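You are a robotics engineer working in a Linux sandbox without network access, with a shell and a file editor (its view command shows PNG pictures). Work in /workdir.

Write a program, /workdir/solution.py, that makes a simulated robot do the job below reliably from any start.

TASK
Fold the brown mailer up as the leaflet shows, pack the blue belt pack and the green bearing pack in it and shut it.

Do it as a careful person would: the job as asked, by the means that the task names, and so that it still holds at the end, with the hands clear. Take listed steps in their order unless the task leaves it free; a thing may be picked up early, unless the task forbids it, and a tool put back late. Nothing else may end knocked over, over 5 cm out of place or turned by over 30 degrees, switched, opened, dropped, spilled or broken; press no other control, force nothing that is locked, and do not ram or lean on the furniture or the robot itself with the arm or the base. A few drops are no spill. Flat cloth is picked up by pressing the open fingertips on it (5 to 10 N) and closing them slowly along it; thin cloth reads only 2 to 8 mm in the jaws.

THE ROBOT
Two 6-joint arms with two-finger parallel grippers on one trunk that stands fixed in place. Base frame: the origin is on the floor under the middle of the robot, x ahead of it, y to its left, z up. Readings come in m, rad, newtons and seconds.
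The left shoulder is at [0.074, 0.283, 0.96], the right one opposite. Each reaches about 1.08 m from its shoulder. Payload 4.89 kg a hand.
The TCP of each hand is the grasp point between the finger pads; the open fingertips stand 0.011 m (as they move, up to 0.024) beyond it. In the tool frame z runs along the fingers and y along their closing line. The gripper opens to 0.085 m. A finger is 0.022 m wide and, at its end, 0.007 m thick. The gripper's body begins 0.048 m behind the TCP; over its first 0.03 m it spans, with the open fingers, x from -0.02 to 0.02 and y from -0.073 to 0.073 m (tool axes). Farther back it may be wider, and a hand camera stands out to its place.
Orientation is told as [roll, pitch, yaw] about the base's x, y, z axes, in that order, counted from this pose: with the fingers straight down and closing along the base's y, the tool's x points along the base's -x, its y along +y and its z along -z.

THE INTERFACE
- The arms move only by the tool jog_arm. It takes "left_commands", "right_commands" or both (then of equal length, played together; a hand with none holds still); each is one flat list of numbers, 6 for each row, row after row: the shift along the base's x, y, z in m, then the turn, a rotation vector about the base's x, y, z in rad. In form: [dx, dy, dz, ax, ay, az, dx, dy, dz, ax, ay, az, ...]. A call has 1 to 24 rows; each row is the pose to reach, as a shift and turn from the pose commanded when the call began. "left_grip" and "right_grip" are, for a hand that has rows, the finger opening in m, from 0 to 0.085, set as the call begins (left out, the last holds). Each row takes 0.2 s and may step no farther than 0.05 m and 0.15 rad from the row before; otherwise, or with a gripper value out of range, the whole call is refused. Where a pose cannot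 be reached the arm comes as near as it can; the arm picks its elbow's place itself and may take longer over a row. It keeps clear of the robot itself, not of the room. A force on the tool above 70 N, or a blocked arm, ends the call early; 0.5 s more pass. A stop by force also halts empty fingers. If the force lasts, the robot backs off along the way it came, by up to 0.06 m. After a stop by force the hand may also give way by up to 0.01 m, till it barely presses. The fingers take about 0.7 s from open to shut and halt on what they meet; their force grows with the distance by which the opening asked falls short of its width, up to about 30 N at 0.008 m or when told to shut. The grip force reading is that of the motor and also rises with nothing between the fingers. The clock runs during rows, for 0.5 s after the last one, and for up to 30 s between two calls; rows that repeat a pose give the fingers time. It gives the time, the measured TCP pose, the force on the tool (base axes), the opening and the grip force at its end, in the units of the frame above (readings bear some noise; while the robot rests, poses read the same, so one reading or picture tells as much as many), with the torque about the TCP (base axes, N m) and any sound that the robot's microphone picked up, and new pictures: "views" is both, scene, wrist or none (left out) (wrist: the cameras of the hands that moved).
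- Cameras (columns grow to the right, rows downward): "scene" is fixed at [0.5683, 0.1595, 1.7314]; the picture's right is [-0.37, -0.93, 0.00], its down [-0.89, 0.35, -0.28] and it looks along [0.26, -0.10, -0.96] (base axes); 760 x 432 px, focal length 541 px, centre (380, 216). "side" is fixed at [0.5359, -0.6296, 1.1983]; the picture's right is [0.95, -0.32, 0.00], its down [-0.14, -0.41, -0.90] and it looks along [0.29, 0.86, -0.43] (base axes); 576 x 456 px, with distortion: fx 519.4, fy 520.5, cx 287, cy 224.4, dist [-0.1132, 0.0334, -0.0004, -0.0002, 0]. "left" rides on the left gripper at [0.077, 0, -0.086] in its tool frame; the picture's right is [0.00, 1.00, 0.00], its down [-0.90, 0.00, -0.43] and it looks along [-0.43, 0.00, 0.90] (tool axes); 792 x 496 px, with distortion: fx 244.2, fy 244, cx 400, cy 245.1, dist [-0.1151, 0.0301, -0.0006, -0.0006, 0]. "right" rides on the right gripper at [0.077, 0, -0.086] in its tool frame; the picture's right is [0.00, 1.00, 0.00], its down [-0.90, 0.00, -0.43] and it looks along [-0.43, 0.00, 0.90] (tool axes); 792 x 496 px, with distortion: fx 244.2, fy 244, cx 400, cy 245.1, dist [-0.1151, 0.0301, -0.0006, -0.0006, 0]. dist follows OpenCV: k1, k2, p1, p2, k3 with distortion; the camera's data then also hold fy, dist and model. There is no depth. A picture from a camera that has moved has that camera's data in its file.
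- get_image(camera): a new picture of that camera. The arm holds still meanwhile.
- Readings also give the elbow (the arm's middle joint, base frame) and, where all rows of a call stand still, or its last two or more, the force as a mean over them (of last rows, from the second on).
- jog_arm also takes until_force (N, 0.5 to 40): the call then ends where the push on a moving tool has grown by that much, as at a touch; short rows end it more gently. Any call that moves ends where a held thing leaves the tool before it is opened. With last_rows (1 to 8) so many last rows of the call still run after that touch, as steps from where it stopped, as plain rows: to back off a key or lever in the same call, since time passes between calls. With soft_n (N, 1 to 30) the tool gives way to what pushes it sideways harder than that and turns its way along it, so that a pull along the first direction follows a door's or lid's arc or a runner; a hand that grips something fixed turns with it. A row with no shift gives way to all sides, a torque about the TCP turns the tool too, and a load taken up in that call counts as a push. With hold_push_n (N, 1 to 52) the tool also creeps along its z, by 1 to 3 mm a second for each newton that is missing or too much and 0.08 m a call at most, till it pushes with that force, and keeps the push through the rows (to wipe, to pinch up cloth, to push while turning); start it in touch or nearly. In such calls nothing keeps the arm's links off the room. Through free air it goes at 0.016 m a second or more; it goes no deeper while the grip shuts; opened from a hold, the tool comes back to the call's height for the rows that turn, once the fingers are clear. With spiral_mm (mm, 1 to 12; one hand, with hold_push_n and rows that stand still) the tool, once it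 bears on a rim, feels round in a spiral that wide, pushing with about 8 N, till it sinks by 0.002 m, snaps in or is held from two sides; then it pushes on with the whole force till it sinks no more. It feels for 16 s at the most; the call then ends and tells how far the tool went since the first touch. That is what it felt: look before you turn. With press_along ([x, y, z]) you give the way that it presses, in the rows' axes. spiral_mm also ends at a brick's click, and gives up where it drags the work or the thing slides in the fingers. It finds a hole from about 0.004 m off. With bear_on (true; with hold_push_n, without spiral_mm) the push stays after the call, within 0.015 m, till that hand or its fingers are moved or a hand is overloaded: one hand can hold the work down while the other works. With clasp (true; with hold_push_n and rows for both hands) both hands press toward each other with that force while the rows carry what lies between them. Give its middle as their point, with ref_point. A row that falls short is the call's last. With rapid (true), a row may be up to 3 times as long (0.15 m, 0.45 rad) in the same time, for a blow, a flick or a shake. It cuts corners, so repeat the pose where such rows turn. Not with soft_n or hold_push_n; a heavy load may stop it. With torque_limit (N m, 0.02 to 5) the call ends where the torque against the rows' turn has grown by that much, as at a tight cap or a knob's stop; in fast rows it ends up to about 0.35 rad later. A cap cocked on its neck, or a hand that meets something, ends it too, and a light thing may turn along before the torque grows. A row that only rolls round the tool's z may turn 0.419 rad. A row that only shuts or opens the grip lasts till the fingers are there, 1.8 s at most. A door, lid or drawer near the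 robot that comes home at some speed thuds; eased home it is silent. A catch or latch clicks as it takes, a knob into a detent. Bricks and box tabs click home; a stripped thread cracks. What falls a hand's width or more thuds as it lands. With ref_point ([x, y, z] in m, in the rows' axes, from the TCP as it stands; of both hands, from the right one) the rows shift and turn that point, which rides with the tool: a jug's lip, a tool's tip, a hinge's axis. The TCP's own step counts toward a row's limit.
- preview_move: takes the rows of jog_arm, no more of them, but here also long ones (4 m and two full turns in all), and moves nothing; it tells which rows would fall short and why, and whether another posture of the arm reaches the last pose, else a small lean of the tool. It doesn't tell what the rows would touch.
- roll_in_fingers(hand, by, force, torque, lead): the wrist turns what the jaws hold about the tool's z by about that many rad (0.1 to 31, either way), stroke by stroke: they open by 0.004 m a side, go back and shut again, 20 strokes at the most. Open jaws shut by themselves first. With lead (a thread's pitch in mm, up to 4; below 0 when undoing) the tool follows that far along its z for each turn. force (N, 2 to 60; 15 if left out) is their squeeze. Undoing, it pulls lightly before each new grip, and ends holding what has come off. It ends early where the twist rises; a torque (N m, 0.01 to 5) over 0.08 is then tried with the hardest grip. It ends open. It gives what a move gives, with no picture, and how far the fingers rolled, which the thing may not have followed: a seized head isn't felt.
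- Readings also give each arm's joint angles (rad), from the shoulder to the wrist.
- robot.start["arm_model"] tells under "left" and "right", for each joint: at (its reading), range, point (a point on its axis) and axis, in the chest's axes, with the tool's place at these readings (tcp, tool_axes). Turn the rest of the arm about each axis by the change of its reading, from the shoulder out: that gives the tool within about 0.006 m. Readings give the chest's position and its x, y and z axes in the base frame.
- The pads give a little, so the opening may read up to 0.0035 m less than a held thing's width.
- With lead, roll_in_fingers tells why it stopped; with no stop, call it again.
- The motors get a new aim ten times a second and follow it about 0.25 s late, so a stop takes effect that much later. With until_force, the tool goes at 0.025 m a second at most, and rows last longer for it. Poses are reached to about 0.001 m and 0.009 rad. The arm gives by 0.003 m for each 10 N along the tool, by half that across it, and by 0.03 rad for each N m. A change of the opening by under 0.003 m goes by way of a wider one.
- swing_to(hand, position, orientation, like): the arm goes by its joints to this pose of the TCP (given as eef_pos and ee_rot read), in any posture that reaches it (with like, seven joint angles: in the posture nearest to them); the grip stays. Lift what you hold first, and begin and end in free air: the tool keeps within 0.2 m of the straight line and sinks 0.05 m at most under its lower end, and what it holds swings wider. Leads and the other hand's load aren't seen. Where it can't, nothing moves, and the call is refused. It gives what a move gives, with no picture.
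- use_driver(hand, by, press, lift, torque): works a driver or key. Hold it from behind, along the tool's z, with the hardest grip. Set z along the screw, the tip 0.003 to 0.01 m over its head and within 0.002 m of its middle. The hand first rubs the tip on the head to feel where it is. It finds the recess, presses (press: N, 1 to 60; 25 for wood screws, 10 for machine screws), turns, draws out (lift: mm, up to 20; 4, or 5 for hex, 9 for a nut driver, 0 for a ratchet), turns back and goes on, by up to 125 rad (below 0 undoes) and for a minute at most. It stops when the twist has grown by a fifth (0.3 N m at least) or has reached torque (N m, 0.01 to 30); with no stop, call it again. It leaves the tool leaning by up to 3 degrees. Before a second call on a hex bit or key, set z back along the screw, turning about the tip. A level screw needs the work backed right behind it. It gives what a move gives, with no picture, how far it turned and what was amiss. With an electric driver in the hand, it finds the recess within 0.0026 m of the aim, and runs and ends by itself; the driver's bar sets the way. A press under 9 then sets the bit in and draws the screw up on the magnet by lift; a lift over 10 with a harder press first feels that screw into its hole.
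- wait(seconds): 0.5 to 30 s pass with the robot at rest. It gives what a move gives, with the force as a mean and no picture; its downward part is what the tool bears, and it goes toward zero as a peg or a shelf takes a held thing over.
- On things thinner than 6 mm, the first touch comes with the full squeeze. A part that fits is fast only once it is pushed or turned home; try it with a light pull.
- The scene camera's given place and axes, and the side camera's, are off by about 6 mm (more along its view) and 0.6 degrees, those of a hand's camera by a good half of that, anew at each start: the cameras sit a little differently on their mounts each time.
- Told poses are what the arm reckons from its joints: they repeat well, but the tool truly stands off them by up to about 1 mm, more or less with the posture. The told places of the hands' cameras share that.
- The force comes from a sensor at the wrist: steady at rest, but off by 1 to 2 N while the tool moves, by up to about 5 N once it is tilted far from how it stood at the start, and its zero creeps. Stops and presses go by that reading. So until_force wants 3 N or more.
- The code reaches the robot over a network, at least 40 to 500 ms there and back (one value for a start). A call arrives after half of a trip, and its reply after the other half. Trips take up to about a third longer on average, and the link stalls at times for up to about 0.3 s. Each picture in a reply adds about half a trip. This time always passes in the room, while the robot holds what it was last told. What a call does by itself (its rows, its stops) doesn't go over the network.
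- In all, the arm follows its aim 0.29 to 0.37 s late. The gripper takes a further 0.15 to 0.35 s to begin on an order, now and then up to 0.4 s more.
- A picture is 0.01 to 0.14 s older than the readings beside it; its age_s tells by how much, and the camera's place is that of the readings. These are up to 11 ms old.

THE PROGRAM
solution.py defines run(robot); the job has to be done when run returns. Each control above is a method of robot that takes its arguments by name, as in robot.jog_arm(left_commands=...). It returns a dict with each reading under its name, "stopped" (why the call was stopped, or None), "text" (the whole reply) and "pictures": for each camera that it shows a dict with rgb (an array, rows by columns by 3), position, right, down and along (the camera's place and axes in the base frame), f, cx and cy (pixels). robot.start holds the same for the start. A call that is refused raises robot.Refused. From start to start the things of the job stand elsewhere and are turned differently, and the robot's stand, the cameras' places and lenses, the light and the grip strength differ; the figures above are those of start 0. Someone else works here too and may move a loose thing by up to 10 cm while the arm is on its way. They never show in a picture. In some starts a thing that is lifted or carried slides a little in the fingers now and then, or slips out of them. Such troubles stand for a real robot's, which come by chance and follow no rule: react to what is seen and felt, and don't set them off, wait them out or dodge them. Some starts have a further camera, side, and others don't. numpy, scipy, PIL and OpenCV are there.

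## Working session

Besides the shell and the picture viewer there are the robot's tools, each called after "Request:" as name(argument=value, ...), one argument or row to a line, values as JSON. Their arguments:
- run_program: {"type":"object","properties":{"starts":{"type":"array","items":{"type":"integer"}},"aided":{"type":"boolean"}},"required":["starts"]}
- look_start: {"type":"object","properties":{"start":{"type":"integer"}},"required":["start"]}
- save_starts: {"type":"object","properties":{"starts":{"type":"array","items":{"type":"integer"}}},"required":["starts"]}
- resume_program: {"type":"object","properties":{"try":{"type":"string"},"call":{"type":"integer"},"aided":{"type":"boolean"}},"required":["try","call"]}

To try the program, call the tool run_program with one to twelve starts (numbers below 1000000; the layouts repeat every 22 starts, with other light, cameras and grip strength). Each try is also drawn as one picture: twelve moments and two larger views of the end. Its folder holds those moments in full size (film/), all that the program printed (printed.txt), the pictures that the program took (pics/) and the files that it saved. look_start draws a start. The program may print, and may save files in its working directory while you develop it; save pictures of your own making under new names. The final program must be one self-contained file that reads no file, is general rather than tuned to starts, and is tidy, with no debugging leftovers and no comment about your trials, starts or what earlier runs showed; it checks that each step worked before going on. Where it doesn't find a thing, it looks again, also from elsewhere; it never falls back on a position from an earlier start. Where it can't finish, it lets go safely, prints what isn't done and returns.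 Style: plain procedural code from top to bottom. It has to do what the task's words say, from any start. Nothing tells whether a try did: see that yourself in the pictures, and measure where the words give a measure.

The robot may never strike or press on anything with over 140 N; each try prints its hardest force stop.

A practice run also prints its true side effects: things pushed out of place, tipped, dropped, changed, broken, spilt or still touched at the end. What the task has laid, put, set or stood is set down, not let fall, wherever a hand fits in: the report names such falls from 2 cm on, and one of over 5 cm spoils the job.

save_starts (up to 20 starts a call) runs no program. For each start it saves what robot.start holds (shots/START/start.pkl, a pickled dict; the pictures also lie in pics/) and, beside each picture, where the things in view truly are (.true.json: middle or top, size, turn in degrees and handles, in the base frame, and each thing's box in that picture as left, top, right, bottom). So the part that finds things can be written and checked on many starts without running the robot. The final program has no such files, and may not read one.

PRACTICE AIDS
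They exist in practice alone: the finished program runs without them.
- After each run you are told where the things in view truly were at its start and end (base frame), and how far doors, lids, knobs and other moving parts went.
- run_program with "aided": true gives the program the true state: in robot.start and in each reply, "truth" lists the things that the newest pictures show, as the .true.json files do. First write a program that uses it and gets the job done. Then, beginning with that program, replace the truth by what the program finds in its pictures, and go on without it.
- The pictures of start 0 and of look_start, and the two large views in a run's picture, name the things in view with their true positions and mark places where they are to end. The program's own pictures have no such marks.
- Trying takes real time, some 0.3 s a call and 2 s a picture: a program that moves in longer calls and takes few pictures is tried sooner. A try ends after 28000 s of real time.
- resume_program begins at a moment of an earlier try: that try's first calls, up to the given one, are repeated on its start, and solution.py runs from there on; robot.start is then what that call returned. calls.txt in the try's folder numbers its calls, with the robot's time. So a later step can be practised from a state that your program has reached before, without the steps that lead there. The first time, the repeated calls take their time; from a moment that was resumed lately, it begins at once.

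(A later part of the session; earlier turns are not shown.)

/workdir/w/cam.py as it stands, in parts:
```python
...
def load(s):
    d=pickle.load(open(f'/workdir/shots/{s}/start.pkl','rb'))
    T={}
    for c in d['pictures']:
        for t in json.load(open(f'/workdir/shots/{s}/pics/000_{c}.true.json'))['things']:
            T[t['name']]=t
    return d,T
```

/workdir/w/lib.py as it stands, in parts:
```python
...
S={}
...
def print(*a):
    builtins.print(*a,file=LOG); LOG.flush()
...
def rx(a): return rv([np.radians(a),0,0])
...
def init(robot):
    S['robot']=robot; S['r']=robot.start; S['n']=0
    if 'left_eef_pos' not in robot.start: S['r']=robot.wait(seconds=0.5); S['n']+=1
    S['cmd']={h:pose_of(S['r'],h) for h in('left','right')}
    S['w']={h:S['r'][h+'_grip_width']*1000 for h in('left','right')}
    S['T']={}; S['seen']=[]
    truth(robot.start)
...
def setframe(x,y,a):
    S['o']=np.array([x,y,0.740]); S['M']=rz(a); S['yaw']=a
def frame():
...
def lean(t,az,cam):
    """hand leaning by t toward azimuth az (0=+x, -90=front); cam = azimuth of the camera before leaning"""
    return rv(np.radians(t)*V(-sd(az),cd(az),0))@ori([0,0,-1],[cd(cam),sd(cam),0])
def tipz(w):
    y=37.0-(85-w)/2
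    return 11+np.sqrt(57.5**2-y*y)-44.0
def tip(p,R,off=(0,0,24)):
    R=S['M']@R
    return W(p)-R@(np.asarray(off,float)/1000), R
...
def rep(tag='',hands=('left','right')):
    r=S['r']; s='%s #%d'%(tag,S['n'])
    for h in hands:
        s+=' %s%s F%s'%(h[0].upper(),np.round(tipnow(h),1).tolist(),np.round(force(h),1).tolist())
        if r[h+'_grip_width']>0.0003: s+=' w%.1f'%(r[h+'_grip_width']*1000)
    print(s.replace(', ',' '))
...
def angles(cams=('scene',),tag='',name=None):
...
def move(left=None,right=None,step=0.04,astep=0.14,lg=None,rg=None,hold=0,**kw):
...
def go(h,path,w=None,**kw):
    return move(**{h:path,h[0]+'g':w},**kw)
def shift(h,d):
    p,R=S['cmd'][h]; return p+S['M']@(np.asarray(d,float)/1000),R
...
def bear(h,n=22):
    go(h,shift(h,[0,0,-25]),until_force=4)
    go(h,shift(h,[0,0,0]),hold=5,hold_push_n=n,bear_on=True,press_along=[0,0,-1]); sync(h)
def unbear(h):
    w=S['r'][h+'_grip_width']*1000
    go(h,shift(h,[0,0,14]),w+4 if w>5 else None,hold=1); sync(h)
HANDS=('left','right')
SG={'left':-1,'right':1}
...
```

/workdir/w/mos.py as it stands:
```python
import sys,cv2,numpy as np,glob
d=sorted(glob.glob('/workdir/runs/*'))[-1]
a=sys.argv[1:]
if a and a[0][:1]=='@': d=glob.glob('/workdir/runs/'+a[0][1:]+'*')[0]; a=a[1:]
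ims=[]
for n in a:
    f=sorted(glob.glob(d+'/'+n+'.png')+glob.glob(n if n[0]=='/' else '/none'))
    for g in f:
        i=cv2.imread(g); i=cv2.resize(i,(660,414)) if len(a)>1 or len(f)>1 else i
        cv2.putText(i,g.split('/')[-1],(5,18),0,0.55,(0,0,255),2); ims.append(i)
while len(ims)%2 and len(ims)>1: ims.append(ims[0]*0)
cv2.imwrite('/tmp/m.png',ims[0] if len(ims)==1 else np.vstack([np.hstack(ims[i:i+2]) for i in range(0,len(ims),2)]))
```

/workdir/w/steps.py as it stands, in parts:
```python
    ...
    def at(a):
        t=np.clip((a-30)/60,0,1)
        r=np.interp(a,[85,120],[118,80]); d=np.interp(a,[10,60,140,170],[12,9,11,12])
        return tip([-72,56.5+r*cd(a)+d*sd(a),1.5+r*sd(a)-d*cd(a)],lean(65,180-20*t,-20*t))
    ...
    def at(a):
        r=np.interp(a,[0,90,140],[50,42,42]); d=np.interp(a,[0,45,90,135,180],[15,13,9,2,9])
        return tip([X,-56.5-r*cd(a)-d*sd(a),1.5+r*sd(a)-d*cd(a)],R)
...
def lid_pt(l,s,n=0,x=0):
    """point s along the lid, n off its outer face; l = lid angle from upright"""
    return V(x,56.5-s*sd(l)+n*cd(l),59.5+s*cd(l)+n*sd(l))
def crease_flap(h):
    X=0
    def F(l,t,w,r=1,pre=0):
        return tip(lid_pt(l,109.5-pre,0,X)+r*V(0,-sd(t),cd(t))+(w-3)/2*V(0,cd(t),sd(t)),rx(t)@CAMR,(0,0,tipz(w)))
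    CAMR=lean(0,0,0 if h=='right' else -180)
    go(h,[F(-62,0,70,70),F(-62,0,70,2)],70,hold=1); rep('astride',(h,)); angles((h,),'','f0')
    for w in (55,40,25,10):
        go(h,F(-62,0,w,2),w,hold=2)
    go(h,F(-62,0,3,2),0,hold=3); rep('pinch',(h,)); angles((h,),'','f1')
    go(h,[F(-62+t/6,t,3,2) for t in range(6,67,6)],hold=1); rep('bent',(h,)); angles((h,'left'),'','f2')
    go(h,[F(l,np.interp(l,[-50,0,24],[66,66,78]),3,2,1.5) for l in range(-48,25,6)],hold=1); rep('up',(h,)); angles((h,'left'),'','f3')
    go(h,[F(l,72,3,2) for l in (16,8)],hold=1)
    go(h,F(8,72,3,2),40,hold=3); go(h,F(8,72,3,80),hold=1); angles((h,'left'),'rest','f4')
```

View /tmp/m.png

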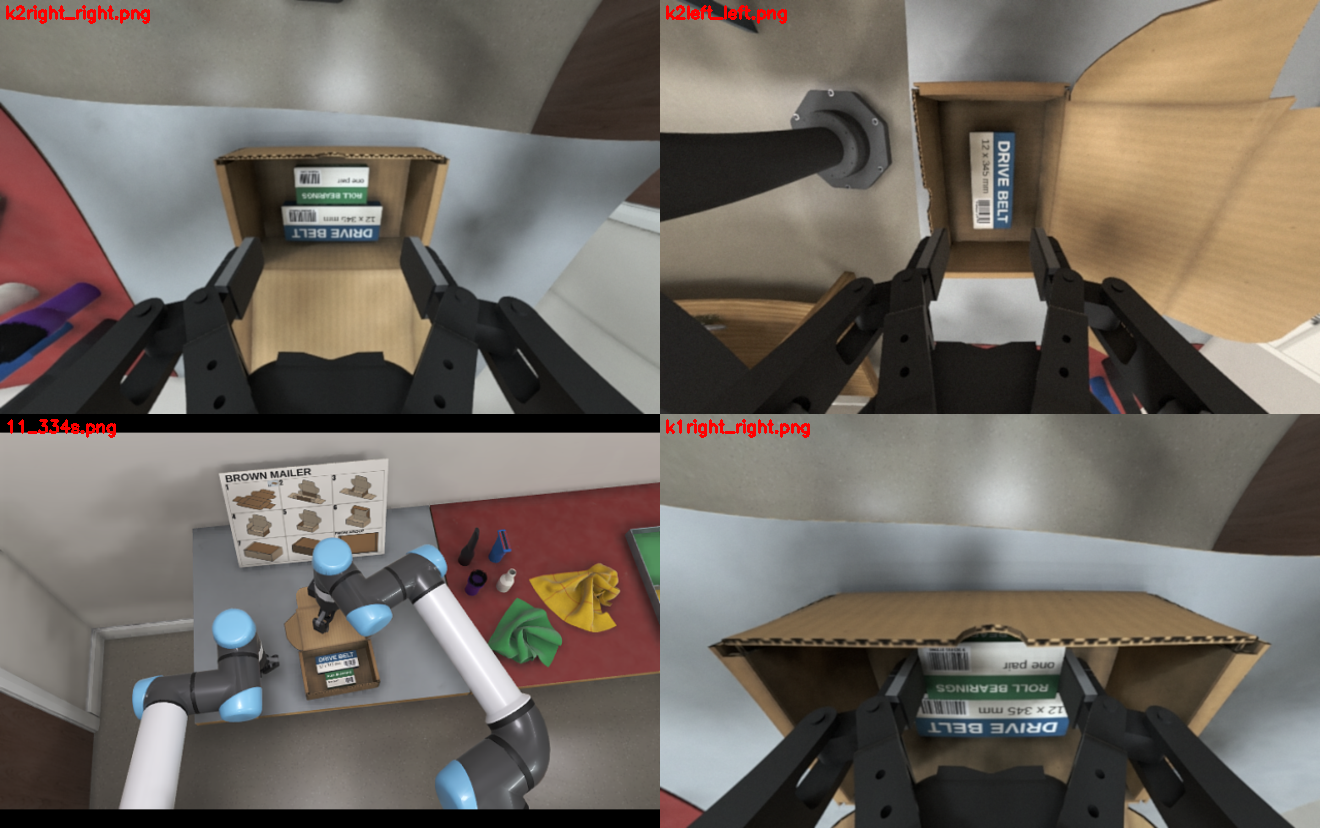

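```bash
cd /workdir; python3 -c "
import pickle,json
s=pickle.load(open('shots/7/start.pkl','rb'))
print(s.keys())
for h in ('left','right'):
    m=s['arm_model'][h]
    print(h, m.keys() if hasattr(m,'keys') else type(m))
    print(m)
print({k:v for k,v in s.items() if k not in('pictures','arm_model','text','truth')})
for i in range(24):
    s=pickle.load(open('shots/%d/start.pkl'%i,'rb'))
    print(i,[ (k,s[k]) for k in s if 'chest' in k], list(s['pictures']))
"
```

```text
dict_keys(['stopped', 'text', 'time_s', 'left_eef_pos', 'left_ee_rot', 'left_force', 'left_ft_torque', 'left_grip_width', 'left_grip_force', 'left_joint angles', 'left_elbow', 'right_eef_pos', 'right_ee_rot', 'right_force', 'right_ft_torque', 'right_grip_width', 'right_grip_force', 'right_joint angles', 'right_elbow', 'chest position', 'chest axes', 'pictures', 'arm_model'])
left dict_keys(['at', 'range', 'point', 'axis', 'slides', 'tcp', 'tool_axes'])
{'at': [-0.12706, 0.09547, 0.0, 1.6832, 1.77727, 1.5708, -0.12828], 'range': [[-2.96706, 2.96706], [-1.65806, 1.95477], [0.0, 0.0], [0.03491, 2.86234], [-1.15192, 4.76475], [-2.96706, 2.96706], [-3.05433, 3.05433]], 'point': [[0.06, 0.42, 0.0], [0.0775, 0.2831, 0.0], [0.0775, 0.2831, 0.0], [0.1011, 0.4182, 0.4231], [0.4815, 0.4668, 0.3422], [0.4976, 0.3408, 0.3422], [0.5967, 0.3535, 0.2421]], 'axis': [[0.0, 0.0, -1.0], [-0.1267, 0.9919, 0.0], [0.0, 0.0, 0.0], [-0.1267, 0.9919, 0.0], [0.1267, -0.9919, 0.0], [0.9919, 0.1267, -0.0013], [0.0013, 0.0001, 1.0]], 'slides': [False, False, False, False, False, False, False], 'tcp': [0.5965, 0.3535, 0.1], 'tool_axes': [[-1.0, 0.0012, 0.0013], [0.0012, 1.0, -0.0001], [-0.0013, -0.0001, -1.0]]}
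right dict_keys(['at', 'range', 'point', 'axis', 'slides', 'tcp', 'tool_axes'])
{'at': [0.11676, 0.1583, 0.0, 1.73084, 1.8888, 1.57132, 0.11554], 'range': [[-2.96706, 2.96706], [-1.65806, 1.95477], [0.0, 0.0], [0.03491, 2.86234], [-1.15192, 4.76475], [-2.96706, 2.96706], [-3.05433, 3.05433]], 'point': [[0.06, -0.42, 0.0], [0.0439, -0.2829, 0.0], [0.0439, -0.2829, 0.0], [0.1257, -0.4053, 0.4197], [0.4955, -0.3619, 0.297], [0.4807, -0.2358, 0.297], [0.58, -0.2242, 0.197]], 'axis': [[0.0, 0.0, 1.0], [-0.1164, 0.9932, 0.0], [0.0, 0.0, 0.0], [-0.1164, 0.9932, 0.0], [0.1164, -0.9932, 0.0], [-0.9932, -0.1164, 0.0003], [-0.0003, -0.0005, -1.0]], 'slides': [False, False, False, False, False, False, False], 'tcp': [0.58, -0.2242, 0.0549], 'tool_axes': [[-1.0, -0.0011, 0.0003], [-0.0011, 1.0, -0.0005], [-0.0003, -0.0005, -1.0]]}
{'stopped': None, 'time_s': 0.0, 'left_eef_pos': [0.5967, 0.3532, 1.0601], 'left_ee_rot': [0.0, 0.002, -0.002], 'left_force': [0.0, 0.0, 0.0], 'left_ft_torque': [0.0, 0.0, 0.0], 'left_grip_width': 0.085, 'left_grip_force': 0.1, 'left_joint angles': [-0.127, 0.096, 0.0, 1.682, 1.777, 1.571, -0.127], 'left_elbow': [0.101, 0.4179, 1.3833], 'right_eef_pos': [0.5799, -0.2243, 1.015], 'right_ee_rot': [0.0, 0.0, 0.0], 'right_force': [0.0, 0.0, 0.0], 'right_ft_torque': [0.0, 0.0, 0.0], 'right_grip_width': 0.085, 'right_grip_force': 0.0, 'right_joint angles': [0.117, 0.159, 0.0, 1.731, 1.888, 1.571, 0.115], 'right_elbow': [0.1261, -0.4051, 1.3798], 'chest position': [0.0001, 0.0001, 0.9601], 'chest axes': [[1.0, -0.0004, 0.0], [0.0004, 1.0, 0.0], [0.0, 0.0, 1.0]]}
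0 [('chest position', [-0.0, -0.0002, 0.9602]), ('chest axes', [[1.0, -0.0004, 0.0], [0.0004, 1.0, 0.0], [0.0, 0.0, 1.0]])] ['scene', 'right', 'left', 'side']
1 [('chest position', [0.0001, 0.0001, 0.9601]), ('chest axes', [[1.0, -0.0004, 0.0], [0.0004, 1.0, 0.0], [0.0, 0.0, 1.0]])] ['scene', 'right', 'left', 'side']
2 [('chest position', [-0.0001, 0.0, 0.96]), ('chest axes', [[1.0, -0.0004, 0.0], [0.0004, 1.0, 0.0], [0.0, 0.0, 1.0]])] ['scene', 'right', 'left', 'side']
3 [('chest position', [0.0001, 0.0, 0.96]), ('chest axes', [[1.0, -0.0004, 0.0], [0.0004, 1.0, 0.0], [0.0, 0.0, 1.0]])] ['scene', 'right', 'left', 'side']
4 [('chest position', [0.0001, -0.0002, 0.9598]), ('chest axes', [[1.0, -0.0004, 0.0], [0.0004, 1.0, 0.0], [0.0, 0.0, 1.0]])] ['scene', 'right', 'left', 'side']
5 [('chest position', [0.0, 0.0001, 0.9602]), ('chest axes', [[1.0, -0.0004, 0.0], [0.0004, 1.0, 0.0], [0.0, 0.0, 1.0]])] ['scene', 'right', 'left', 'side']
6 [('chest position', [0.0, 0.0001, 0.9601]), ('chest axes', [[1.0, -0.0004, 0.0], [0.0004, 1.0, 0.0], [0.0, 0.0, 1.0]])] ['scene', 'right', 'left', 'side']
7 [('chest position', [0.0001, 0.0001, 0.9601]), ('chest axes', [[1.0, -0.0004, 0.0], [0.0004, 1.0, 0.0], [0.0, 0.0, 1.0]])] ['scene', 'right', 'left', 'side']
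8 [('chest position', [0.0, 0.0, 0.96]), ('chest axes', [[1.0, -0.0004, 0.0], [0.0004, 1.0, 0.0], [0.0, 0.0, 1.0]])] ['scene', 'right', 'left', 'side']
9 [('chest position', [-0.0002, 0.0002, 0.9601]), ('chest axes', [[1.0, -0.0002, 0.0], [0.0002, 1.0, 0.0], [0.0, 0.0, 1.0]])] ['scene', 'right', 'left', 'side']
10 [('chest position', [-0.0, -0.0, 0.9601]), ('chest axes', [[1.0, -0.0004, 0.0], [0.0004, 1.0, 0.0], [0.0, 0.0, 1.0]])] ['scene', 'right', 'left', 'side']
11 [('chest position', [0.0001, 0.0002, 0.9599]), ('chest axes', [[1.0, -0.0004, 0.0], [0.0004, 1.0, 0.0], [0.0, 0.0, 1.0]])] ['scene', 'right', 'left', 'side']
12 [('chest position', [-0.0, 0.0001, 0.9599]), ('chest axes', [[1.0, -0.0002, 0.0], [0.0002, 1.0, 0.0], [0.0, 0.0, 1.0]])] ['scene', 'right', 'left', 'side']
13 [('chest position', [-0.0001, 0.0, 0.9598]), ('chest axes', [[1.0, -0.0004, 0.0], [0.0004, 1.0, 0.0], [0.0, 0.0, 1.0]])] ['scene', 'right', 'left', 'side']
14 [('chest position', [0.0, 0.0001, 0.9601]), ('chest axes', [[1.0, -0.0004, 0.0], [0.0004, 1.0, 0.0], [0.0, 0.0, 1.0]])] ['scene', 'right', 'left', 'side']
15 [('chest position', [-0.0001, -0.0, 0.96]), ('chest axes', [[1.0, -0.0004, 0.0], [0.0004, 1.0, 0.0], [0.0, 0.0, 1.0]])] ['scene', 'right', 'left', 'side']
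16 [('chest position', [-0.0002, 0.0, 0.9601]), ('chest axes', [[1.0, -0.0004, 0.0], [0.0004, 1.0, 0.0], [0.0, 0.0, 1.0]])] ['scene', 'right', 'left', 'side']
17 [('chest position', [-0.0001, 0.0001, 0.9602]), ('chest axes', [[1.0, -0.0004, 0.0], [0.0004, 1.0, 0.0], [0.0, 0.0, 1.0]])] ['scene', 'right', 'left', 'side']
18 [('chest position', [0.0, -0.0001, 0.96]), ('chest axes', [[1.0, -0.0004, 0.0], [0.0004, 1.0, 0.0], [0.0, 0.0, 1.0]])] ['scene', 'right', 'left', 'side']
19 [('chest position', [-0.0001, 0.0, 0.9601]), ('chest axes', [[1.0, -0.0004, 0.0], [0.0004, 1.0, 0.0], [0.0, 0.0, 1.0]])] ['scene', 'right', 'left', 'side']
20 [('chest position', [-0.0, -0.0002, 0.96]), ('chest axes', [[1.0, -0.0004, 0.0], [0.0004, 1.0, 0.0], [0.0, 0.0, 1.0]])] ['scene', 'right', 'left', 'side']
21 [('chest position', [0.0, 0.0001, 0.9599]), ('chest axes', [[1.0, -0.0004, 0.0], [0.0004, 1.0, 0.0], [0.0, 0.0, 1.0]])] ['scene', 'right', 'left', 'side']
22 [('chest position', [-0.0002, 0.0, 0.9599]), ('chest axes', [[1.0, -0.0004, 0.0], [0.0004, 1.0, 0.0], [0.0, 0.0, 1.0]])] ['scene', 'right', 'left', 'side']
23 [('chest position', [0.0001, -0.0001, 0.96]), ('chest axes', [[1.0, -0.0004, 0.0], [0.0004, 1.0, 0.0], [0.0, 0.0, 1.0]])] ['scene', 'right', 'left', 'side']
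```

```bash
cd /workdir; cat > w/kin.py <<'E'
import numpy as np,pickle
from scipy.spatial.transform import Rotation as Rot
_s=pickle.load(open('/workdir/shots/7/start.pkl','rb'))
IDX=[0,1,3,4,5,6]
class Arm:
    def __init__(s,h):
        m=_s['arm_model'][h]; s.h=h
        s.at=np.array(m['at'])[IDX]; s.rng=np.array(m['range'])[IDX]; s.pt=np.array(m['point'])[IDX]+[0,0,.96]; s.ax=np.array(m['axis'])[IDX]
        s.ax/=np.linalg.norm(s.ax,axis=1)[:,None]
        s.tcp=np.array(m['tcp'])+[0,0,.96]; s.R=np.array(m['tool_axes']).T; s.q=s.at.copy()
    def fk(s,q):
        R=np.eye(3); t=np.zeros(3); P=[];A=[]
        for i in range(6):
            P.append(R@s.pt[i]+t); A.append(R@s.ax[i])
            a=s.ax[i]; d=q[i]-s.at[i]; K=np.array([[0,-a[2],a[1]],[a[2],0,-a[0]],[-a[1],a[0],0]])
            Q=np.eye(3)+np.sin(d)*K+(1-np.cos(d))*K@K
            t=t+R@(s.pt[i]-Q@s.pt[i]); R=R@Q
        return R@s.tcp+t,R@s.R,np.array(P),np.array(A)
    def ik(s,p,R,q=None,it=40):
        q=(s.q if q is None else q).copy()
        for i in range(it):
            x,Q,P,A=s.fk(q); e=np.r_[p-x,.3*Rot.from_matrix(R@Q.T).as_rotvec()]
            if np.abs(e).max()<1e-4: break
            J=np.vstack([np.cross(A,x-P).T,.3*A.T])
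            d=J.T@np.linalg.solve(J@J.T+1e-5*np.eye(6),e); d*=min(1,.3/np.abs(d).max())
            q=np.clip(q+d,s.rng[:,0],s.rng[:,1])
        return q,np.linalg.norm(e[:3]),np.linalg.norm(e[3:])/.3
    def to(s,p,R,n=None):
        x,Q,_,_=s.fk(s.q); r=Rot.from_matrix(R@Q.T).as_rotvec()
        n=n or int(max(1,np.linalg.norm(p-x)/.05,np.linalg.norm(r)/.2))
        for i in range(1,n+1):
            s.q,e,a=s.ik(x+(p-x)*i/n,Rot.from_rotvec(r*i/n).as_matrix()@Q)
        return e,a
E
cat > /tmp/t.py <<'E'
import sys; sys.path.insert(0,'/workdir/w'); import os; os.chdir('/tmp')
from kin import *
exec(open('/workdir/w/lib.py').read()); print=builtins.print
exec(open('/workdir/w/steps.py').read())
setframe(.703,.096,-86)
for h in HANDS:
  for cam in (0,-180):
    A=Arm(h); 
    A.to(*tip([0,0,130],lean(0,0,-90)))
    for l,t in ((-62,0),(-62,20),(-50,66),(-30,0),(0,0),(0,30),(0,66),(24,78)):
        P=tip(lid_pt(l,109.5),rx(t)@lean(0,0,cam))
        e=A.to(*P); print(h,cam,l,t,np.round(e,3),np.round(A.q,2))
E
python3 /tmp/t.py
```

```text
left 0 -62 0 [0. 0.] [0.22 1.01 0.75 1.75 1.57 1.86]
left 0 -62 20 [0. 0.] [0.25 0.84 1.19 2.37 1.68 1.87]
left 0 -50 66 [0. 0.] [0.34 0.95 1.56 3.64 1.94 1.74]
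left 0 -30 0 [0. 0.] [0.23 0.86 0.91 1.77 1.57 1.87]
left 0 0 0 [0. 0.] [0.25 0.72 1.12 1.84 1.57 1.89]
left 0 0 30 [0. 0.] [0.32 0.58 1.6  2.67 1.76 1.91]
left 0 0 66 [0. 0.] [0.4  0.78 1.8  3.69 1.99 1.77]
left 0 24 78 [0. 0.] [0.45 0.91 1.85 4.09 2.08 1.69]
left -180 -62 0 [0. 0.] [ 0.22  1.01  0.75  1.75  1.57 -1.28]
left -180 -62 20 [0. 0.] [ 0.25  0.84  1.19  2.37  1.68 -1.27]
left -180 -50 66 [0. 0.] [ 0.34  0.95  1.56  3.64  1.94 -1.4 ]
left -180 -30 0 [0. 0.] [ 0.23  0.86  0.91  1.77  1.57 -1.27]
left -180 0 0 [0. 0.] [ 0.25  0.72  1.12  1.84  1.57 -1.25]
left -180 0 30 [0. 0.] [ 0.32  0.58  1.6   2.67  1.76 -1.23]
left -180 0 66 [0. 0.] [ 0.4   0.78  1.8   3.69  1.99 -1.37]
left -180 24 78 [0. 0.] [ 0.45  0.91  1.85  4.09  2.08 -1.45]
right 0 -62 0 [0.292 3.142] [ 0.44  1.82  0.33 -1.02  1.57 -1.2 ]
right 0 -62 20 [0.496 1.91 ] [ 0.48  0.75  2.15 -1.15  1.71 -1.18]
right 0 -50 66 [0.311 1.299] [ 0.57  1.22  1.51 -1.15  2.03 -1.35]
right 0 -30 0 [0.589 2.248] [ 0.46  0.4   2.48 -1.15  1.57 -1.19]
right 0 0 0 [0.588 2.245] [ 0.48  0.29  2.6  -1.15  1.57 -1.16]
right 0 0 30 [0.45 1.76] [ 0.56  0.62  2.28 -1.15  1.81 -1.14]
right 0 0 66 [0.291 1.245] [ 0.63  1.04  1.76 -1.15  2.08 -1.32]
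right 0 24 78 [0.23  1.033] [ 0.69  1.15  1.64 -1.15  2.17 -1.42]
right -180 -62 0 [0.344 2.921] [ 0.44  1.95  0.03 -1.08  1.57  1.95]
right -180 -62 20 [0.496 1.91 ] [ 0.48  0.75  2.15 -1.15  1.71  1.96]
right -180 -50 66 [0.311 1.299] [ 0.57  1.22  1.51 -1.15  2.03  1.79]
right -180 -30 0 [0.589 2.248] [ 0.46  0.4   2.48 -1.15  1.57  1.95]
right -180 0 0 [0.588 2.245] [ 0.48  0.29  2.6  -1.15  1.57  1.99]
right -180 0 30 [0.45  1.759] [ 0.56  0.62  2.28 -1.15  1.81  2.  ]
right -180 0 66 [0.291 1.245] [ 0.64  1.04  1.76 -1.15  2.08  1.82]
right -180 24 78 [0.23  1.033] [ 0.69  1.15  1.64 -1.15  2.17  1.72]
```

```bash
cd /workdir; sed -i 's/1e-5\*np.eye(6)/(1e-5+.5*min(e@e,.01))*np.eye(6)/; s/min(1,.3\/np.abs(d).max())/min(1,.15\/np.abs(d).max())/' w/kin.py; python3 /tmp/t.py | grep right | head -8
cat > w/r.py <<'E'
def run(robot):
    init(robot); angles(('left','right')); frame()
    go('right',[tip([0,-19,135],lean(0,0,-90)),tip([210,-19,150],lean(0,0,-90))],0)
    go('left',[tip([-150,30,200],lean(0,0,-150))],70)
    crease_flap('left')
E
sed -i "s/angles((h,'left'),/angles((h,OTHER[h]),/g" w/steps.py; ./mk
```

```text
right 0 -62 0 [0.061 0.023] [ 0.44  1.41  0.03  1.43  1.56 -1.2 ]
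right 0 -62 20 [0. 0.] [ 0.48  1.14  0.61  2.07  1.71 -1.18]
right 0 -50 66 [0. 0.] [ 0.57  1.13  1.14  3.37  2.03 -1.35]
right 0 -30 0 [0.04  0.045] [ 0.46  1.34  0.03  1.34  1.57 -1.18]
right 0 0 0 [0. 0.] [ 0.48  1.05  0.51  1.56  1.57 -1.16]
right 0 0 30 [0. 0.] [ 0.56  0.8   1.2   2.47  1.81 -1.14]
right 0 0 66 [0. 0.] [ 0.63  0.95  1.42  3.45  2.08 -1.32]
right 0 24 78 [0. 0.] [ 0.69  1.04  1.47  3.83  2.17 -1.42]
```

Request:
resume_program(
  try="029_start7",
  call=247,
  aided=true,
)

```text
start 7: the program ran to its end; ended at 362 s after 24 calls; force stops 0; side effects: none; picture: runs/030_start7/film.png
truly, at the start (base frame, m): brown mailer middle [0.751, 0.106, 0.741], turned -95.0 degrees; blue belt pack middle [0.933, 0.372, 0.748], turned -41.0 degrees; brown mailer inside top [0.755, 0.106, 0.743], turned -95.0 degrees; green bearing pack middle [0.914, -0.151, 0.748], turned 3.0 degrees; brown mailer right inner wall middle [0.735, -0.08, 0.741], turned to 0.0 degrees (shut 90.0, open 0.0); brown mailer left front ear middle [0.677, 0.228, 0.741], turned to -0.0 degrees (shut 90.0, open 0.0); green cloth middle [0.738, -0.399, 0.755], its own corners [[0.784, -0.355, 0.741], [0.672, -0.386, 0.741], [0.655, -0.457, 0.741], [0.863, -0.426, 0.741]], 30% lying open; brown mailer right front ear middle [0.657, -0.001, 0.741], turned to -0.0 degrees (shut 90.0, open 0.0); brown mailer right wall top middle [0.738, -0.048, 0.741], turned to 0.0 degrees (shut 90.0, open 0.0); brown mailer left inner wall middle [0.767, 0.292, 0.741], turned to 0.0 degrees (shut 90.0, open 0.0); brown mailer left wall top middle [0.764, 0.261, 0.741], turned to 0.0 degrees (shut 90.0, open 0.0); brown mailer left outer wall middle [0.761, 0.228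, 0.741], turned to -0.0 degrees (shut 90.0, open 0.0); brown mailer right outer wall middle [0.74, -0.016, 0.741], turned to -0.0 degrees (shut 90.0, open 0.0); purple dusting nozzle middle [0.902, -0.305, 0.779], turned -90.0 degrees; brown mailer front wall middle [0.666, 0.114, 0.741], turned to 0.0 degrees (shut 90.0, open 0.0); brown mailer right back ear middle [0.825, -0.015, 0.741], turned to 0.0 degrees (shut 90.0, open 0.0)
truly, at the end (base frame, m): brown mailer middle [0.702, 0.096, 0.741], turned -86.0 degrees; blue belt pack middle [0.733, 0.098, 0.751], turned -86.0 degrees; brown mailer inside top [0.706, 0.096, 0.743], turned -86.0 degrees; green bearing pack middle [0.69, 0.095, 0.751], turned -86.0 degrees; brown mailer tuck flap middle [0.761, 0.1, 0.922], turned to 64.1 degrees (shut 90.0, open 0.0); brown mailer right lid wing middle [0.761, 0.004, 0.857], turned to 47.2 degrees (shut 90.0, open 0.0); brown mailer lid middle [0.769, 0.101, 0.853], turned to -14.1 degrees (shut 90.0, open 0.0); brown mailer right wall top middle [0.709, 0.006, 0.8], turned to 89.9 degrees (shut 90.0, open 0.0); brown mailer left lid wing middle [0.747, 0.197, 0.857], turned to 44.8 degrees (shut 90.0, open 0.0); brown mailer front wall middle [0.644, 0.092, 0.77], turned to 87.1 degrees (shut 90.0, open 0.0); brown mailer left wall top middle [0.695, 0.186, 0.799], turned to 91.2 degrees (shut 90.0, open 0.0); brown mailer right outer wall middle [0.709, 0.003, 0.771], turned to 89.5 degrees (shut 90.0, open 0.0); brown mailer right front ear middle [0.676, 0.004, 0.77], turned to 89.5 degrees (shut 90.0, open 0.0); brown mailer right inner wall middle [0.708, 0.01, 0.771], turned to 89.4 degrees (shut 90.0, open 0.0); brown mailer left front ear middle [0.662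, 0.183, 0.77], turned to 89.5 degrees (shut 90.0, open 0.0); brown mailer left inner wall middle [0.695, 0.182, 0.771], turned to 88.0 degrees (shut 90.0, open 0.0)
truly, parts that move: brown mailer right inner wall turns from 90 (shut) to 0 (open) degrees: 0 at the start, 0 to 89.4 on the way, 89.4 at the end; brown mailer left front ear turns from 90 (shut) to 0 (open) degrees: -0 at the start, -0 to 89.5 on the way, 89.5 at the end; brown mailer right front ear turns from 90 (shut) to 0 (open) degrees: -0 at the start, -0 to 89.5 on the way, 89.5 at the end; brown mailer right wall top turns from 90 (shut) to 0 (open) degrees: 0 at the start, 0 to 90 on the way, 89.9 at the end; brown mailer left inner wall turns from 90 (shut) to 0 (open) degrees: 0 at the start, 0 to 88 on the way, 88 at the end; brown mailer left wall top turns from 90 (shut) to 0 (open) degrees: 0 at the start, 0 to 92.7 on the way, 91.2 at the end; brown mailer left outer wall turns from 90 (shut) to 0 (open) degrees: -0 at the start, -0 to 89.9 on the way, 89.5 at the end; brown mailer right outer wall turns from 90 (shut) to 0 (open) degrees: -0 at the start, -0 to 89.5 on the way, 89.5 at the end
```

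```bash
cd /workdir; cat > lg <<'E'
#!/bin/bash
d=$(ls -d /workdir/runs/* | tail -1); echo $d; cut -c1-240 $d/log.txt | sed -E 's/ (lbe|lfe|rbe|rfe|liw|low|lwt|riw|row|rwt)=(8[6-9]|9[0-4])//g'; cut -c1-300 $d/printed.txt | tail -${1:-8}
E
./lg; python3 w/mos.py f0_left f1_left f2_left f2_right f3_right f4_right
```

```text
/workdir/runs/030_start7
   A  #2 [0, 0, 1] -86.0 0 bw=89 fw=87 l=-53 RW=47
astride #5 L[0.2 186.4 113.0] F[0.2 -0.0 0.4] w71.0
   A  #6 [0, 0, 2] -86.0 0 bw=89 fw=87 LW=45 l=-60 RW=47
   !!#9 stopped in row 3 (left hand): the held thing left the tool; the commanded pose is now the measured one
pinch #12 L[0.3 153.0 112.1] F[1.1 0.1 1.3] w2.7
   A  #13 [0, -29, 24] -86.0 23 bw=89 fw=110 LW=45 l=-51 RW=47 tf=75
bent #14 L[0.1 139.5 129.1] F[-1.7 0.6 -3.8] w2.7
   A  #16 [1, 4, 20] -86.0 19 bw=89 fw=106 LW=45 l=-36 RW=47 tf=122
up #17 L[-0.2 9.3 165.8] F[-2.0 -0.9 10.7] w5.9
   A  #19 [0, -1, 2] -86.0 0 bw=91 fw=87 LW=45 l=6 RW=47 tf=83
   A rest #24 [0, -1, 1] -86.0 0 fw=87 LW=45 l=-14 RW=47 tf=64
```

View /tmp/m.png

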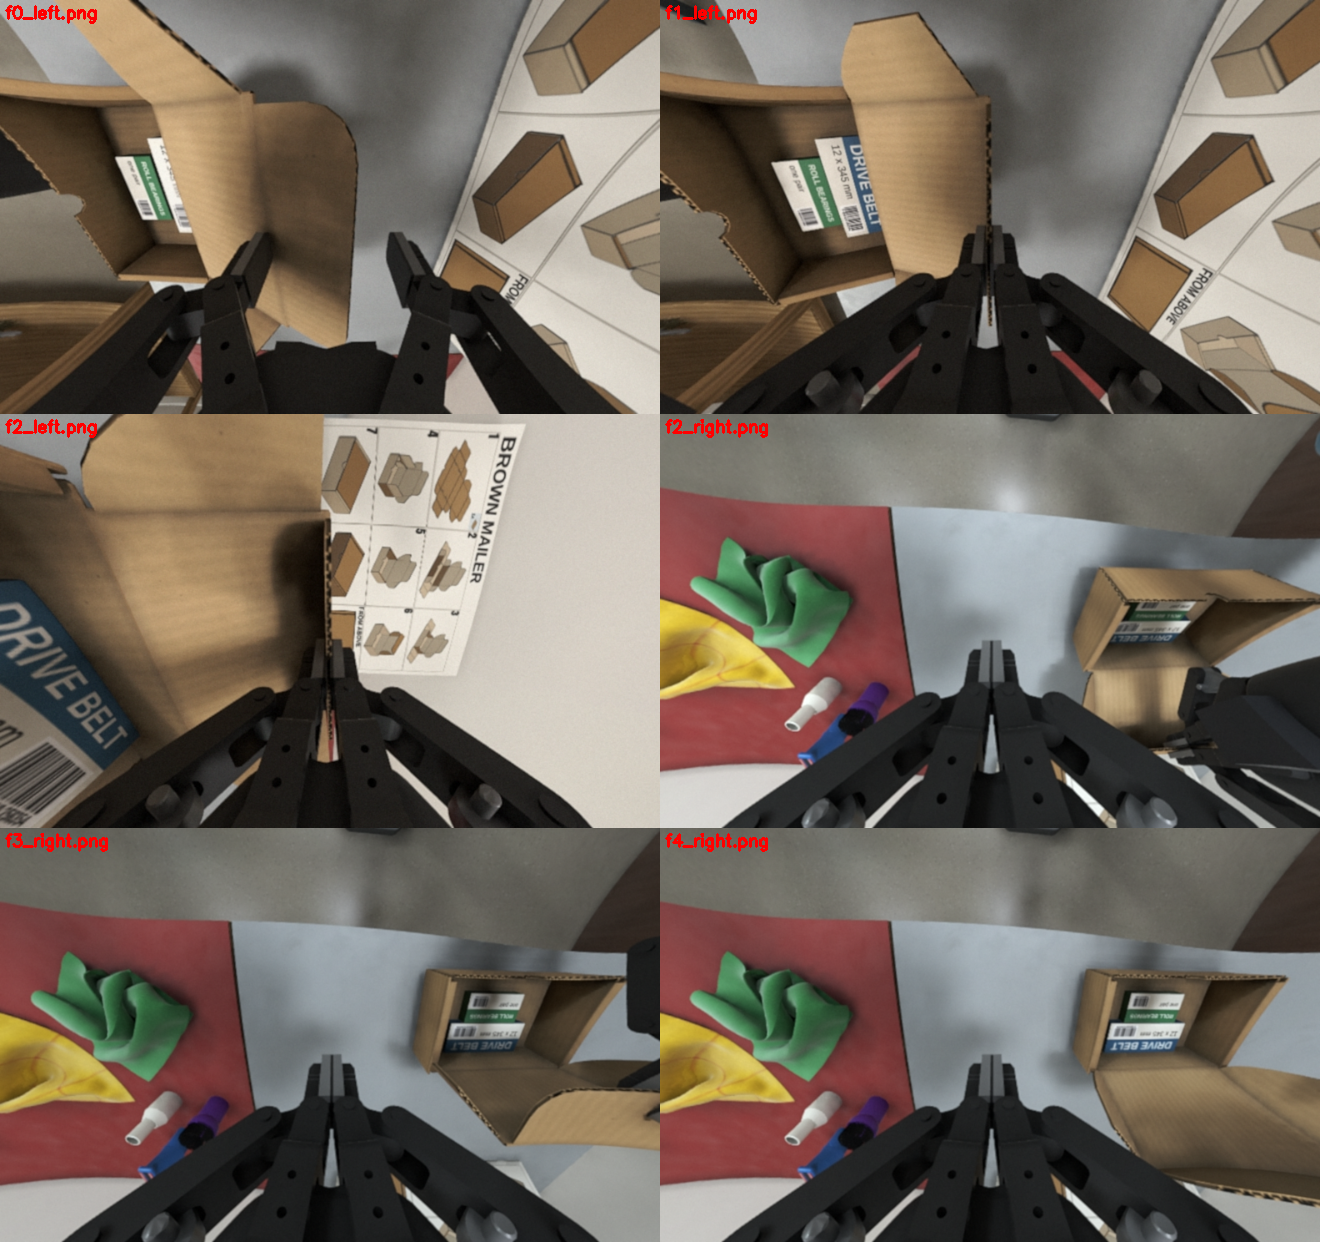

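```bash
cd /workdir; cat >> w/steps.py <<'E'
def crease_wings(l,t=68):
    def P(h,x,n,w=32,sl=62):
        s=SG[h]; return tip(lid_pt(l,sl,-n,s*x),rx(l)@lean(t,90-90*s,-90-90*s),(0,0,tipz(w)))
    both=lambda pts,**k: move(**{h:[P(h,*p) for p in pts] for h in HANDS},**k)
    both([(190,-10,32,110),(145,-10)],lg=32,rg=32,hold=1); angles(HANDS,'','g0')
    both([(120,-4),(105,6),(92,13),(80,13)],step=0.012,hold=1); rep('mid'); angles(HANDS,'','g1')
    both([(32,13)],step=0.012,hold=1); rep('in'); angles(HANDS,'','g2')
    both([(28,3,6)],lg=0,rg=0,step=0.004,hold=3); rep('flat'); angles(HANDS,'','g3')
    both([(28,13)],lg=32,rg=32,step=0.004,hold=3)
    both([(120,13),(170,13,32,100)],hold=1); angles(HANDS,'rest','g4')
E
cat > w/r.py <<'E'
def run(robot):
    init(robot); angles(('left','right')); frame()
    go('left',[tip([-100,-60,230],rx(40)@lean(0,0,0)),tip([-200,40,190],lean(30,180,0))],32)
    crease_wings(-14)
E
./mk
```

```text
(no output)
```

Request:
resume_program(
  try="030_start7",
  call=271,
  aided=true,
)

```text
start 7: the program ran to its end; ended at 385 s after 20 calls; force stops 0; side effects: none; picture: runs/031_start7/film.png
truly, at the start (base frame, m): brown mailer middle [0.751, 0.106, 0.741], turned -95.0 degrees; blue belt pack middle [0.933, 0.372, 0.748], turned -41.0 degrees; brown mailer inside top [0.755, 0.106, 0.743], turned -95.0 degrees; green bearing pack middle [0.914, -0.151, 0.748], turned 3.0 degrees; brown mailer right inner wall middle [0.735, -0.08, 0.741], turned to 0.0 degrees (shut 90.0, open 0.0); brown mailer left front ear middle [0.677, 0.228, 0.741], turned to -0.0 degrees (shut 90.0, open 0.0); green cloth middle [0.738, -0.399, 0.755], its own corners [[0.784, -0.355, 0.741], [0.672, -0.386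, 0.741], [0.655, -0.457, 0.741], [0.863, -0.426, 0.741]], 30% lying open; brown mailer right front ear middle [0.657, -0.001, 0.741], turned to -0.0 degrees (shut 90.0, open 0.0); brown mailer right wall top middle [0.738, -0.048, 0.741], turned to 0.0 degrees (shut 90.0, open 0.0); brown mailer left inner wall middle [0.767, 0.292, 0.741], turned to 0.0 degrees (shut 90.0, open 0.0); brown mailer left wall top middle [0.764, 0.261, 0.741], turned to 0.0 degrees (shut 90.0, open 0.0); brown mailer left outer wall middle [0.761, 0.228, 0.741], turned to -0.0 degrees (shut 90.0, open 0.0); brown mailer right outer wall middle [0.74, -0.016, 0.741], turned to -0.0 degrees (shut 90.0, open 0.0); purple dusting nozzle middle [0.902, -0.305, 0.779], turned -90.0 degrees; brown mailer front wall middle [0.666, 0.114, 0.741], turned to 0.0 degrees (shut 90.0, open 0.0); brown mailer right back ear middle [0.825, -0.015, 0.741], turned to 0.0 degrees (shut 90.0, open 0.0)
truly, at the end (base frame, m): brown mailer middle [0.708, 0.128, 0.741], turned -80.0 degrees; blue belt pack middle [0.736, 0.132, 0.751], turned -79.0 degrees; brown mailer inside top [0.712, 0.129, 0.743], turned -80.0 degrees; green bearing pack middle [0.694, 0.123, 0.751], turned -80.0 degrees; brown mailer left lid wing middle [0.742, 0.217, 0.859], turned to 92.9 degrees (shut 90.0, open 0.0); brown mailer left wall top middle [0.692, 0.217, 0.799], turned to 91.2 degrees (shut 90.0, open 0.0); brown mailer tuck flap middle [0.772, 0.14, 0.922], turned to 63.5 degrees (shut 90.0, open 0.0); brown mailer right lid wing middle [0.771, 0.057, 0.859], turned to 92.8 degrees (shut 90.0, open 0.0); brown mailer lid middle [0.777, 0.141, 0.853], turned to -16.2 degrees (shut 90.0, open 0.0); brown mailer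 left outer wall middle [0.692, 0.22, 0.771], turned to 89.5 degrees (shut 90.0, open 0.0); brown mailer left inner wall middle [0.693, 0.213, 0.771], turned to 88.1 degrees (shut 90.0, open 0.0); brown mailer right wall top middle [0.725, 0.04, 0.8], turned to 89.9 degrees (shut 90.0, open 0.0); brown mailer left front ear middle [0.66, 0.211, 0.77], turned to 89.5 degrees (shut 90.0, open 0.0); brown mailer right outer wall middle [0.725, 0.036, 0.771], turned to 89.5 degrees (shut 90.0, open 0.0); brown mailer right inner wall middle [0.724, 0.043, 0.771], turned to 89.4 degrees (shut 90.0, open 0.0); brown mailer back wall middle [0.763, 0.138, 0.771], turned to 91.3 degrees (shut 90.0, open 0.0)
truly, parts that move: brown mailer right inner wall turns from 90 (shut) to 0 (open) degrees: 0 at the start, 0 to 89.4 on the way, 89.4 at the end; brown mailer left front ear turns from 90 (shut) to 0 (open) degrees: -0 at the start, -0 to 89.5 on the way, 89.5 at the end; brown mailer right front ear turns from 90 (shut) to 0 (open) degrees: -0 at the start, -0 to 89.5 on the way, 89.5 at the end; brown mailer right wall top turns from 90 (shut) to 0 (open) degrees: 0 at the start, 0 to 90 on the way, 89.9 at the end; brown mailer left inner wall turns from 90 (shut) to 0 (open) degrees: 0 at the start, 0 to 88.1 on the way, 88.1 at the end; brown mailer left wall top turns from 90 (shut) to 0 (open) degrees: 0 at the start, 0 to 91.4 on the way, 91.2 at the end; brown mailer left outer wall turns from 90 (shut) to 0 (open) degrees: -0 at the start, -0 to 89.5 on the way, 89.5 at the end; brown mailer right outer wall turns from 90 (shut) to 0 (open) degrees: -0 at the start, -0 to 89.5 on the way, 89.5 at the end
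```

```bash
cd /workdir; ./lg; python3 w/mos.py g0_left g1_left g2_left g3_left g4_left g4_right
```

```text
/workdir/runs/031_start7
   A  #2 [0, 0, 1] -86.0 0 fw=87 LW=45 l=-14 RW=47 tf=64
   A  #7 [0, 0, 1] -86.0 0 bw=91 fw=87 LW=45 l=-14 RW=47 tf=64
mid #8 L[-80.4 58.5 123.8] F[-4.2 -1.3 -1.8] w32.0 R[80.8 58.4 122.9] F[1.0 0.2 -3.2] w32.0
   A  #10 [1, -1, 2] -86.0 0 bw=91 fw=87 LW=102 l=-14 RW=105 tf=64
in #11 L[-32.1 59.1 123.5] F[-1.1 -2.3 -1.4] w32.0 R[32.5 58.5 123.5] F[-1.0 0.7 -2.3] w32.4
   A  #13 [1, 2, 1] -86.0 0 bw=91 fw=87 LW=144 l=-15 RW=144 tf=64
flat #14 L[-28.0 68.7 120.6] F[-2.5 -2.2 -1.5] w9.7 R[28.8 69.0 120.6] F[-0.7 0.9 -2.5] w9.7
   A  #16 [2, 2, 1] -86.0 0 bw=91 fw=87 LW=172 l=-15 RW=172 tf=64
   A rest #20 [-31, 8, 1] -80.0 0 bw=91 fw=87 LW=93 l=-16 RW=93 tf=64
```

View /tmp/m.png

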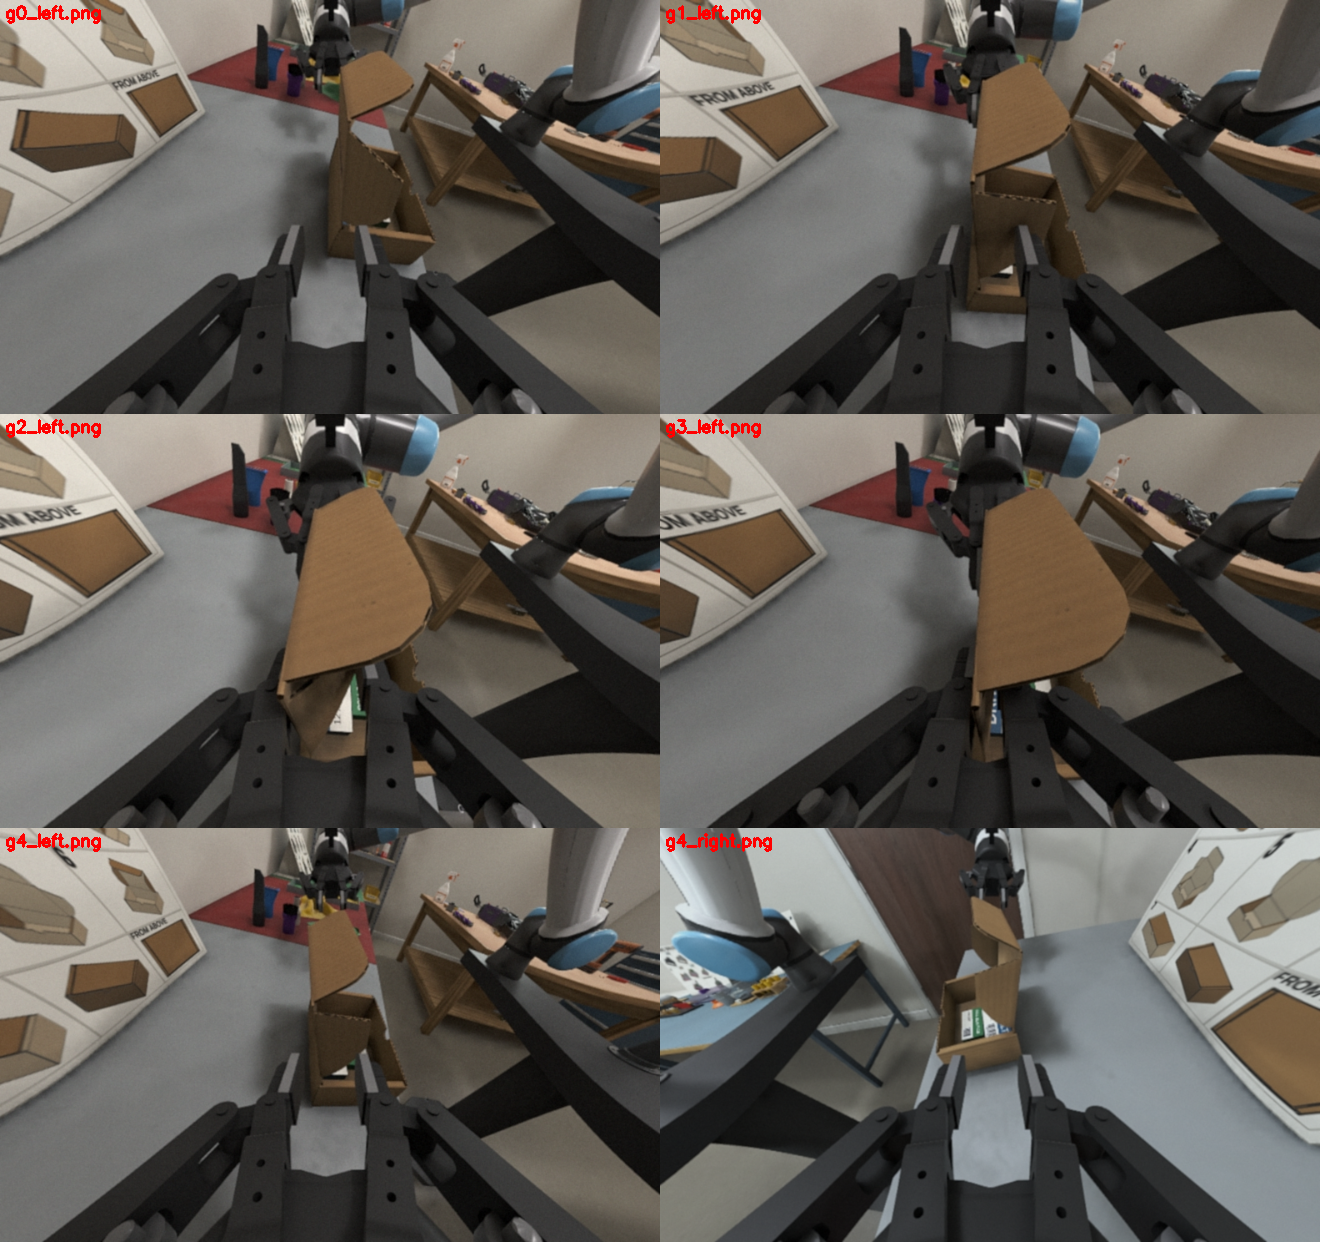

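```bash
cd /workdir
python3 - <<'E'
s=open('/workdir/w/steps.py').read()
s=s.replace("""    both([(28,13)],lg=32,rg=32,step=0.004,hold=3)
    both([(120,13),(170,13,32,100)],hold=1); angles(HANDS,'rest','g4')
""","""    wings_off(l,t)
def wings_off(l,t=68):
    def P(h,x,n,w=32,sl=62):
        s=SG[h]; return tip(lid_pt(l,sl,-n,s*x),rx(l)@lean(t,90-90*s,-90-90*s),(0,0,tipz(w)))
    both=lambda pts,**k: move(**{h:[P(h,*p) for p in pts] for h in HANDS},**k)
    both([(28,13)],lg=36,rg=36,step=0.004,hold=2)
    both([(28,24,66)],lg=66,rg=66,step=0.004,hold=2)
    both([(120,24,66),(170,24,66,100)],hold=1); angles(HANDS,'rest','g4')
""")
s+='''
def press_roll(h,y=-15):
    s=SG[h]; R=lean(20,90-90*s,90-90*s); P=lambda x,z: tip([s*x,y,z],R,(-11,0,24))
    go(h,[P(150,120),P(88,85),P(88,70)],0,hold=1); bear(h,18); rep('press',(h,))
def shut(h,w=70):
    X=-20; R=lean(0,0,-180)
    U=lambda y,z: tip([X,y-w/2,z],R,(0,0,tipz(w)))
    A=lambda l,a: U(*lid_pt(l,109.5-a,1.5)[1:])
    go(h,[tip([-170,50,225],R),U(108,215),U(108,142)],w+8,hold=1); angles(HANDS,'','s0')
    go(h,[A(l,22) for l in range(-15,56,10)]+[A(58,22)],hold=1); rep('lid'); angles(HANDS,'','s1')
    go(h,A(58,22),w,hold=2)
    go(h,[A(58,50),A(58,76)],step=0.008,hold=1); rep('flap'); angles(HANDS,'','s2')
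    go(h,[A(62,76),A(66,74),A(72,70)],step=0.004,hold=1); rep('in'); angles(HANDS,'','s3')
    go(h,[A(76,58),A(82,52),A(88,50)],step=0.004,hold=1); rep('down'); angles(HANDS,'','s4')
    go(h,U(-2,50),until_force=14); rep('shut'); angles(HANDS,'','s5')
    go(h,U(-2,130),hold=1); angles(HANDS,'rest','s6')
'''
open('/workdir/w/steps.py','w').write(s)
E
cat > w/r.py <<'E'
def run(robot):
    init(robot); angles(('left','right')); setframe(.702,.096,-86)
    wings_off(-14); frame()
    go('right',tip([200,0,150],lean(30,0,-90)),0)
    press_roll('right'); go('left',tip([-200,30,200],lean(30,180,-90)))
    shut('left')
    unbear('right'); go('right',shift('right',[60,0,60])); S['robot'].wait(seconds=5); angles(('left','right','scene'),'end','s7')
E
./mk
```

```text
(no output)
```

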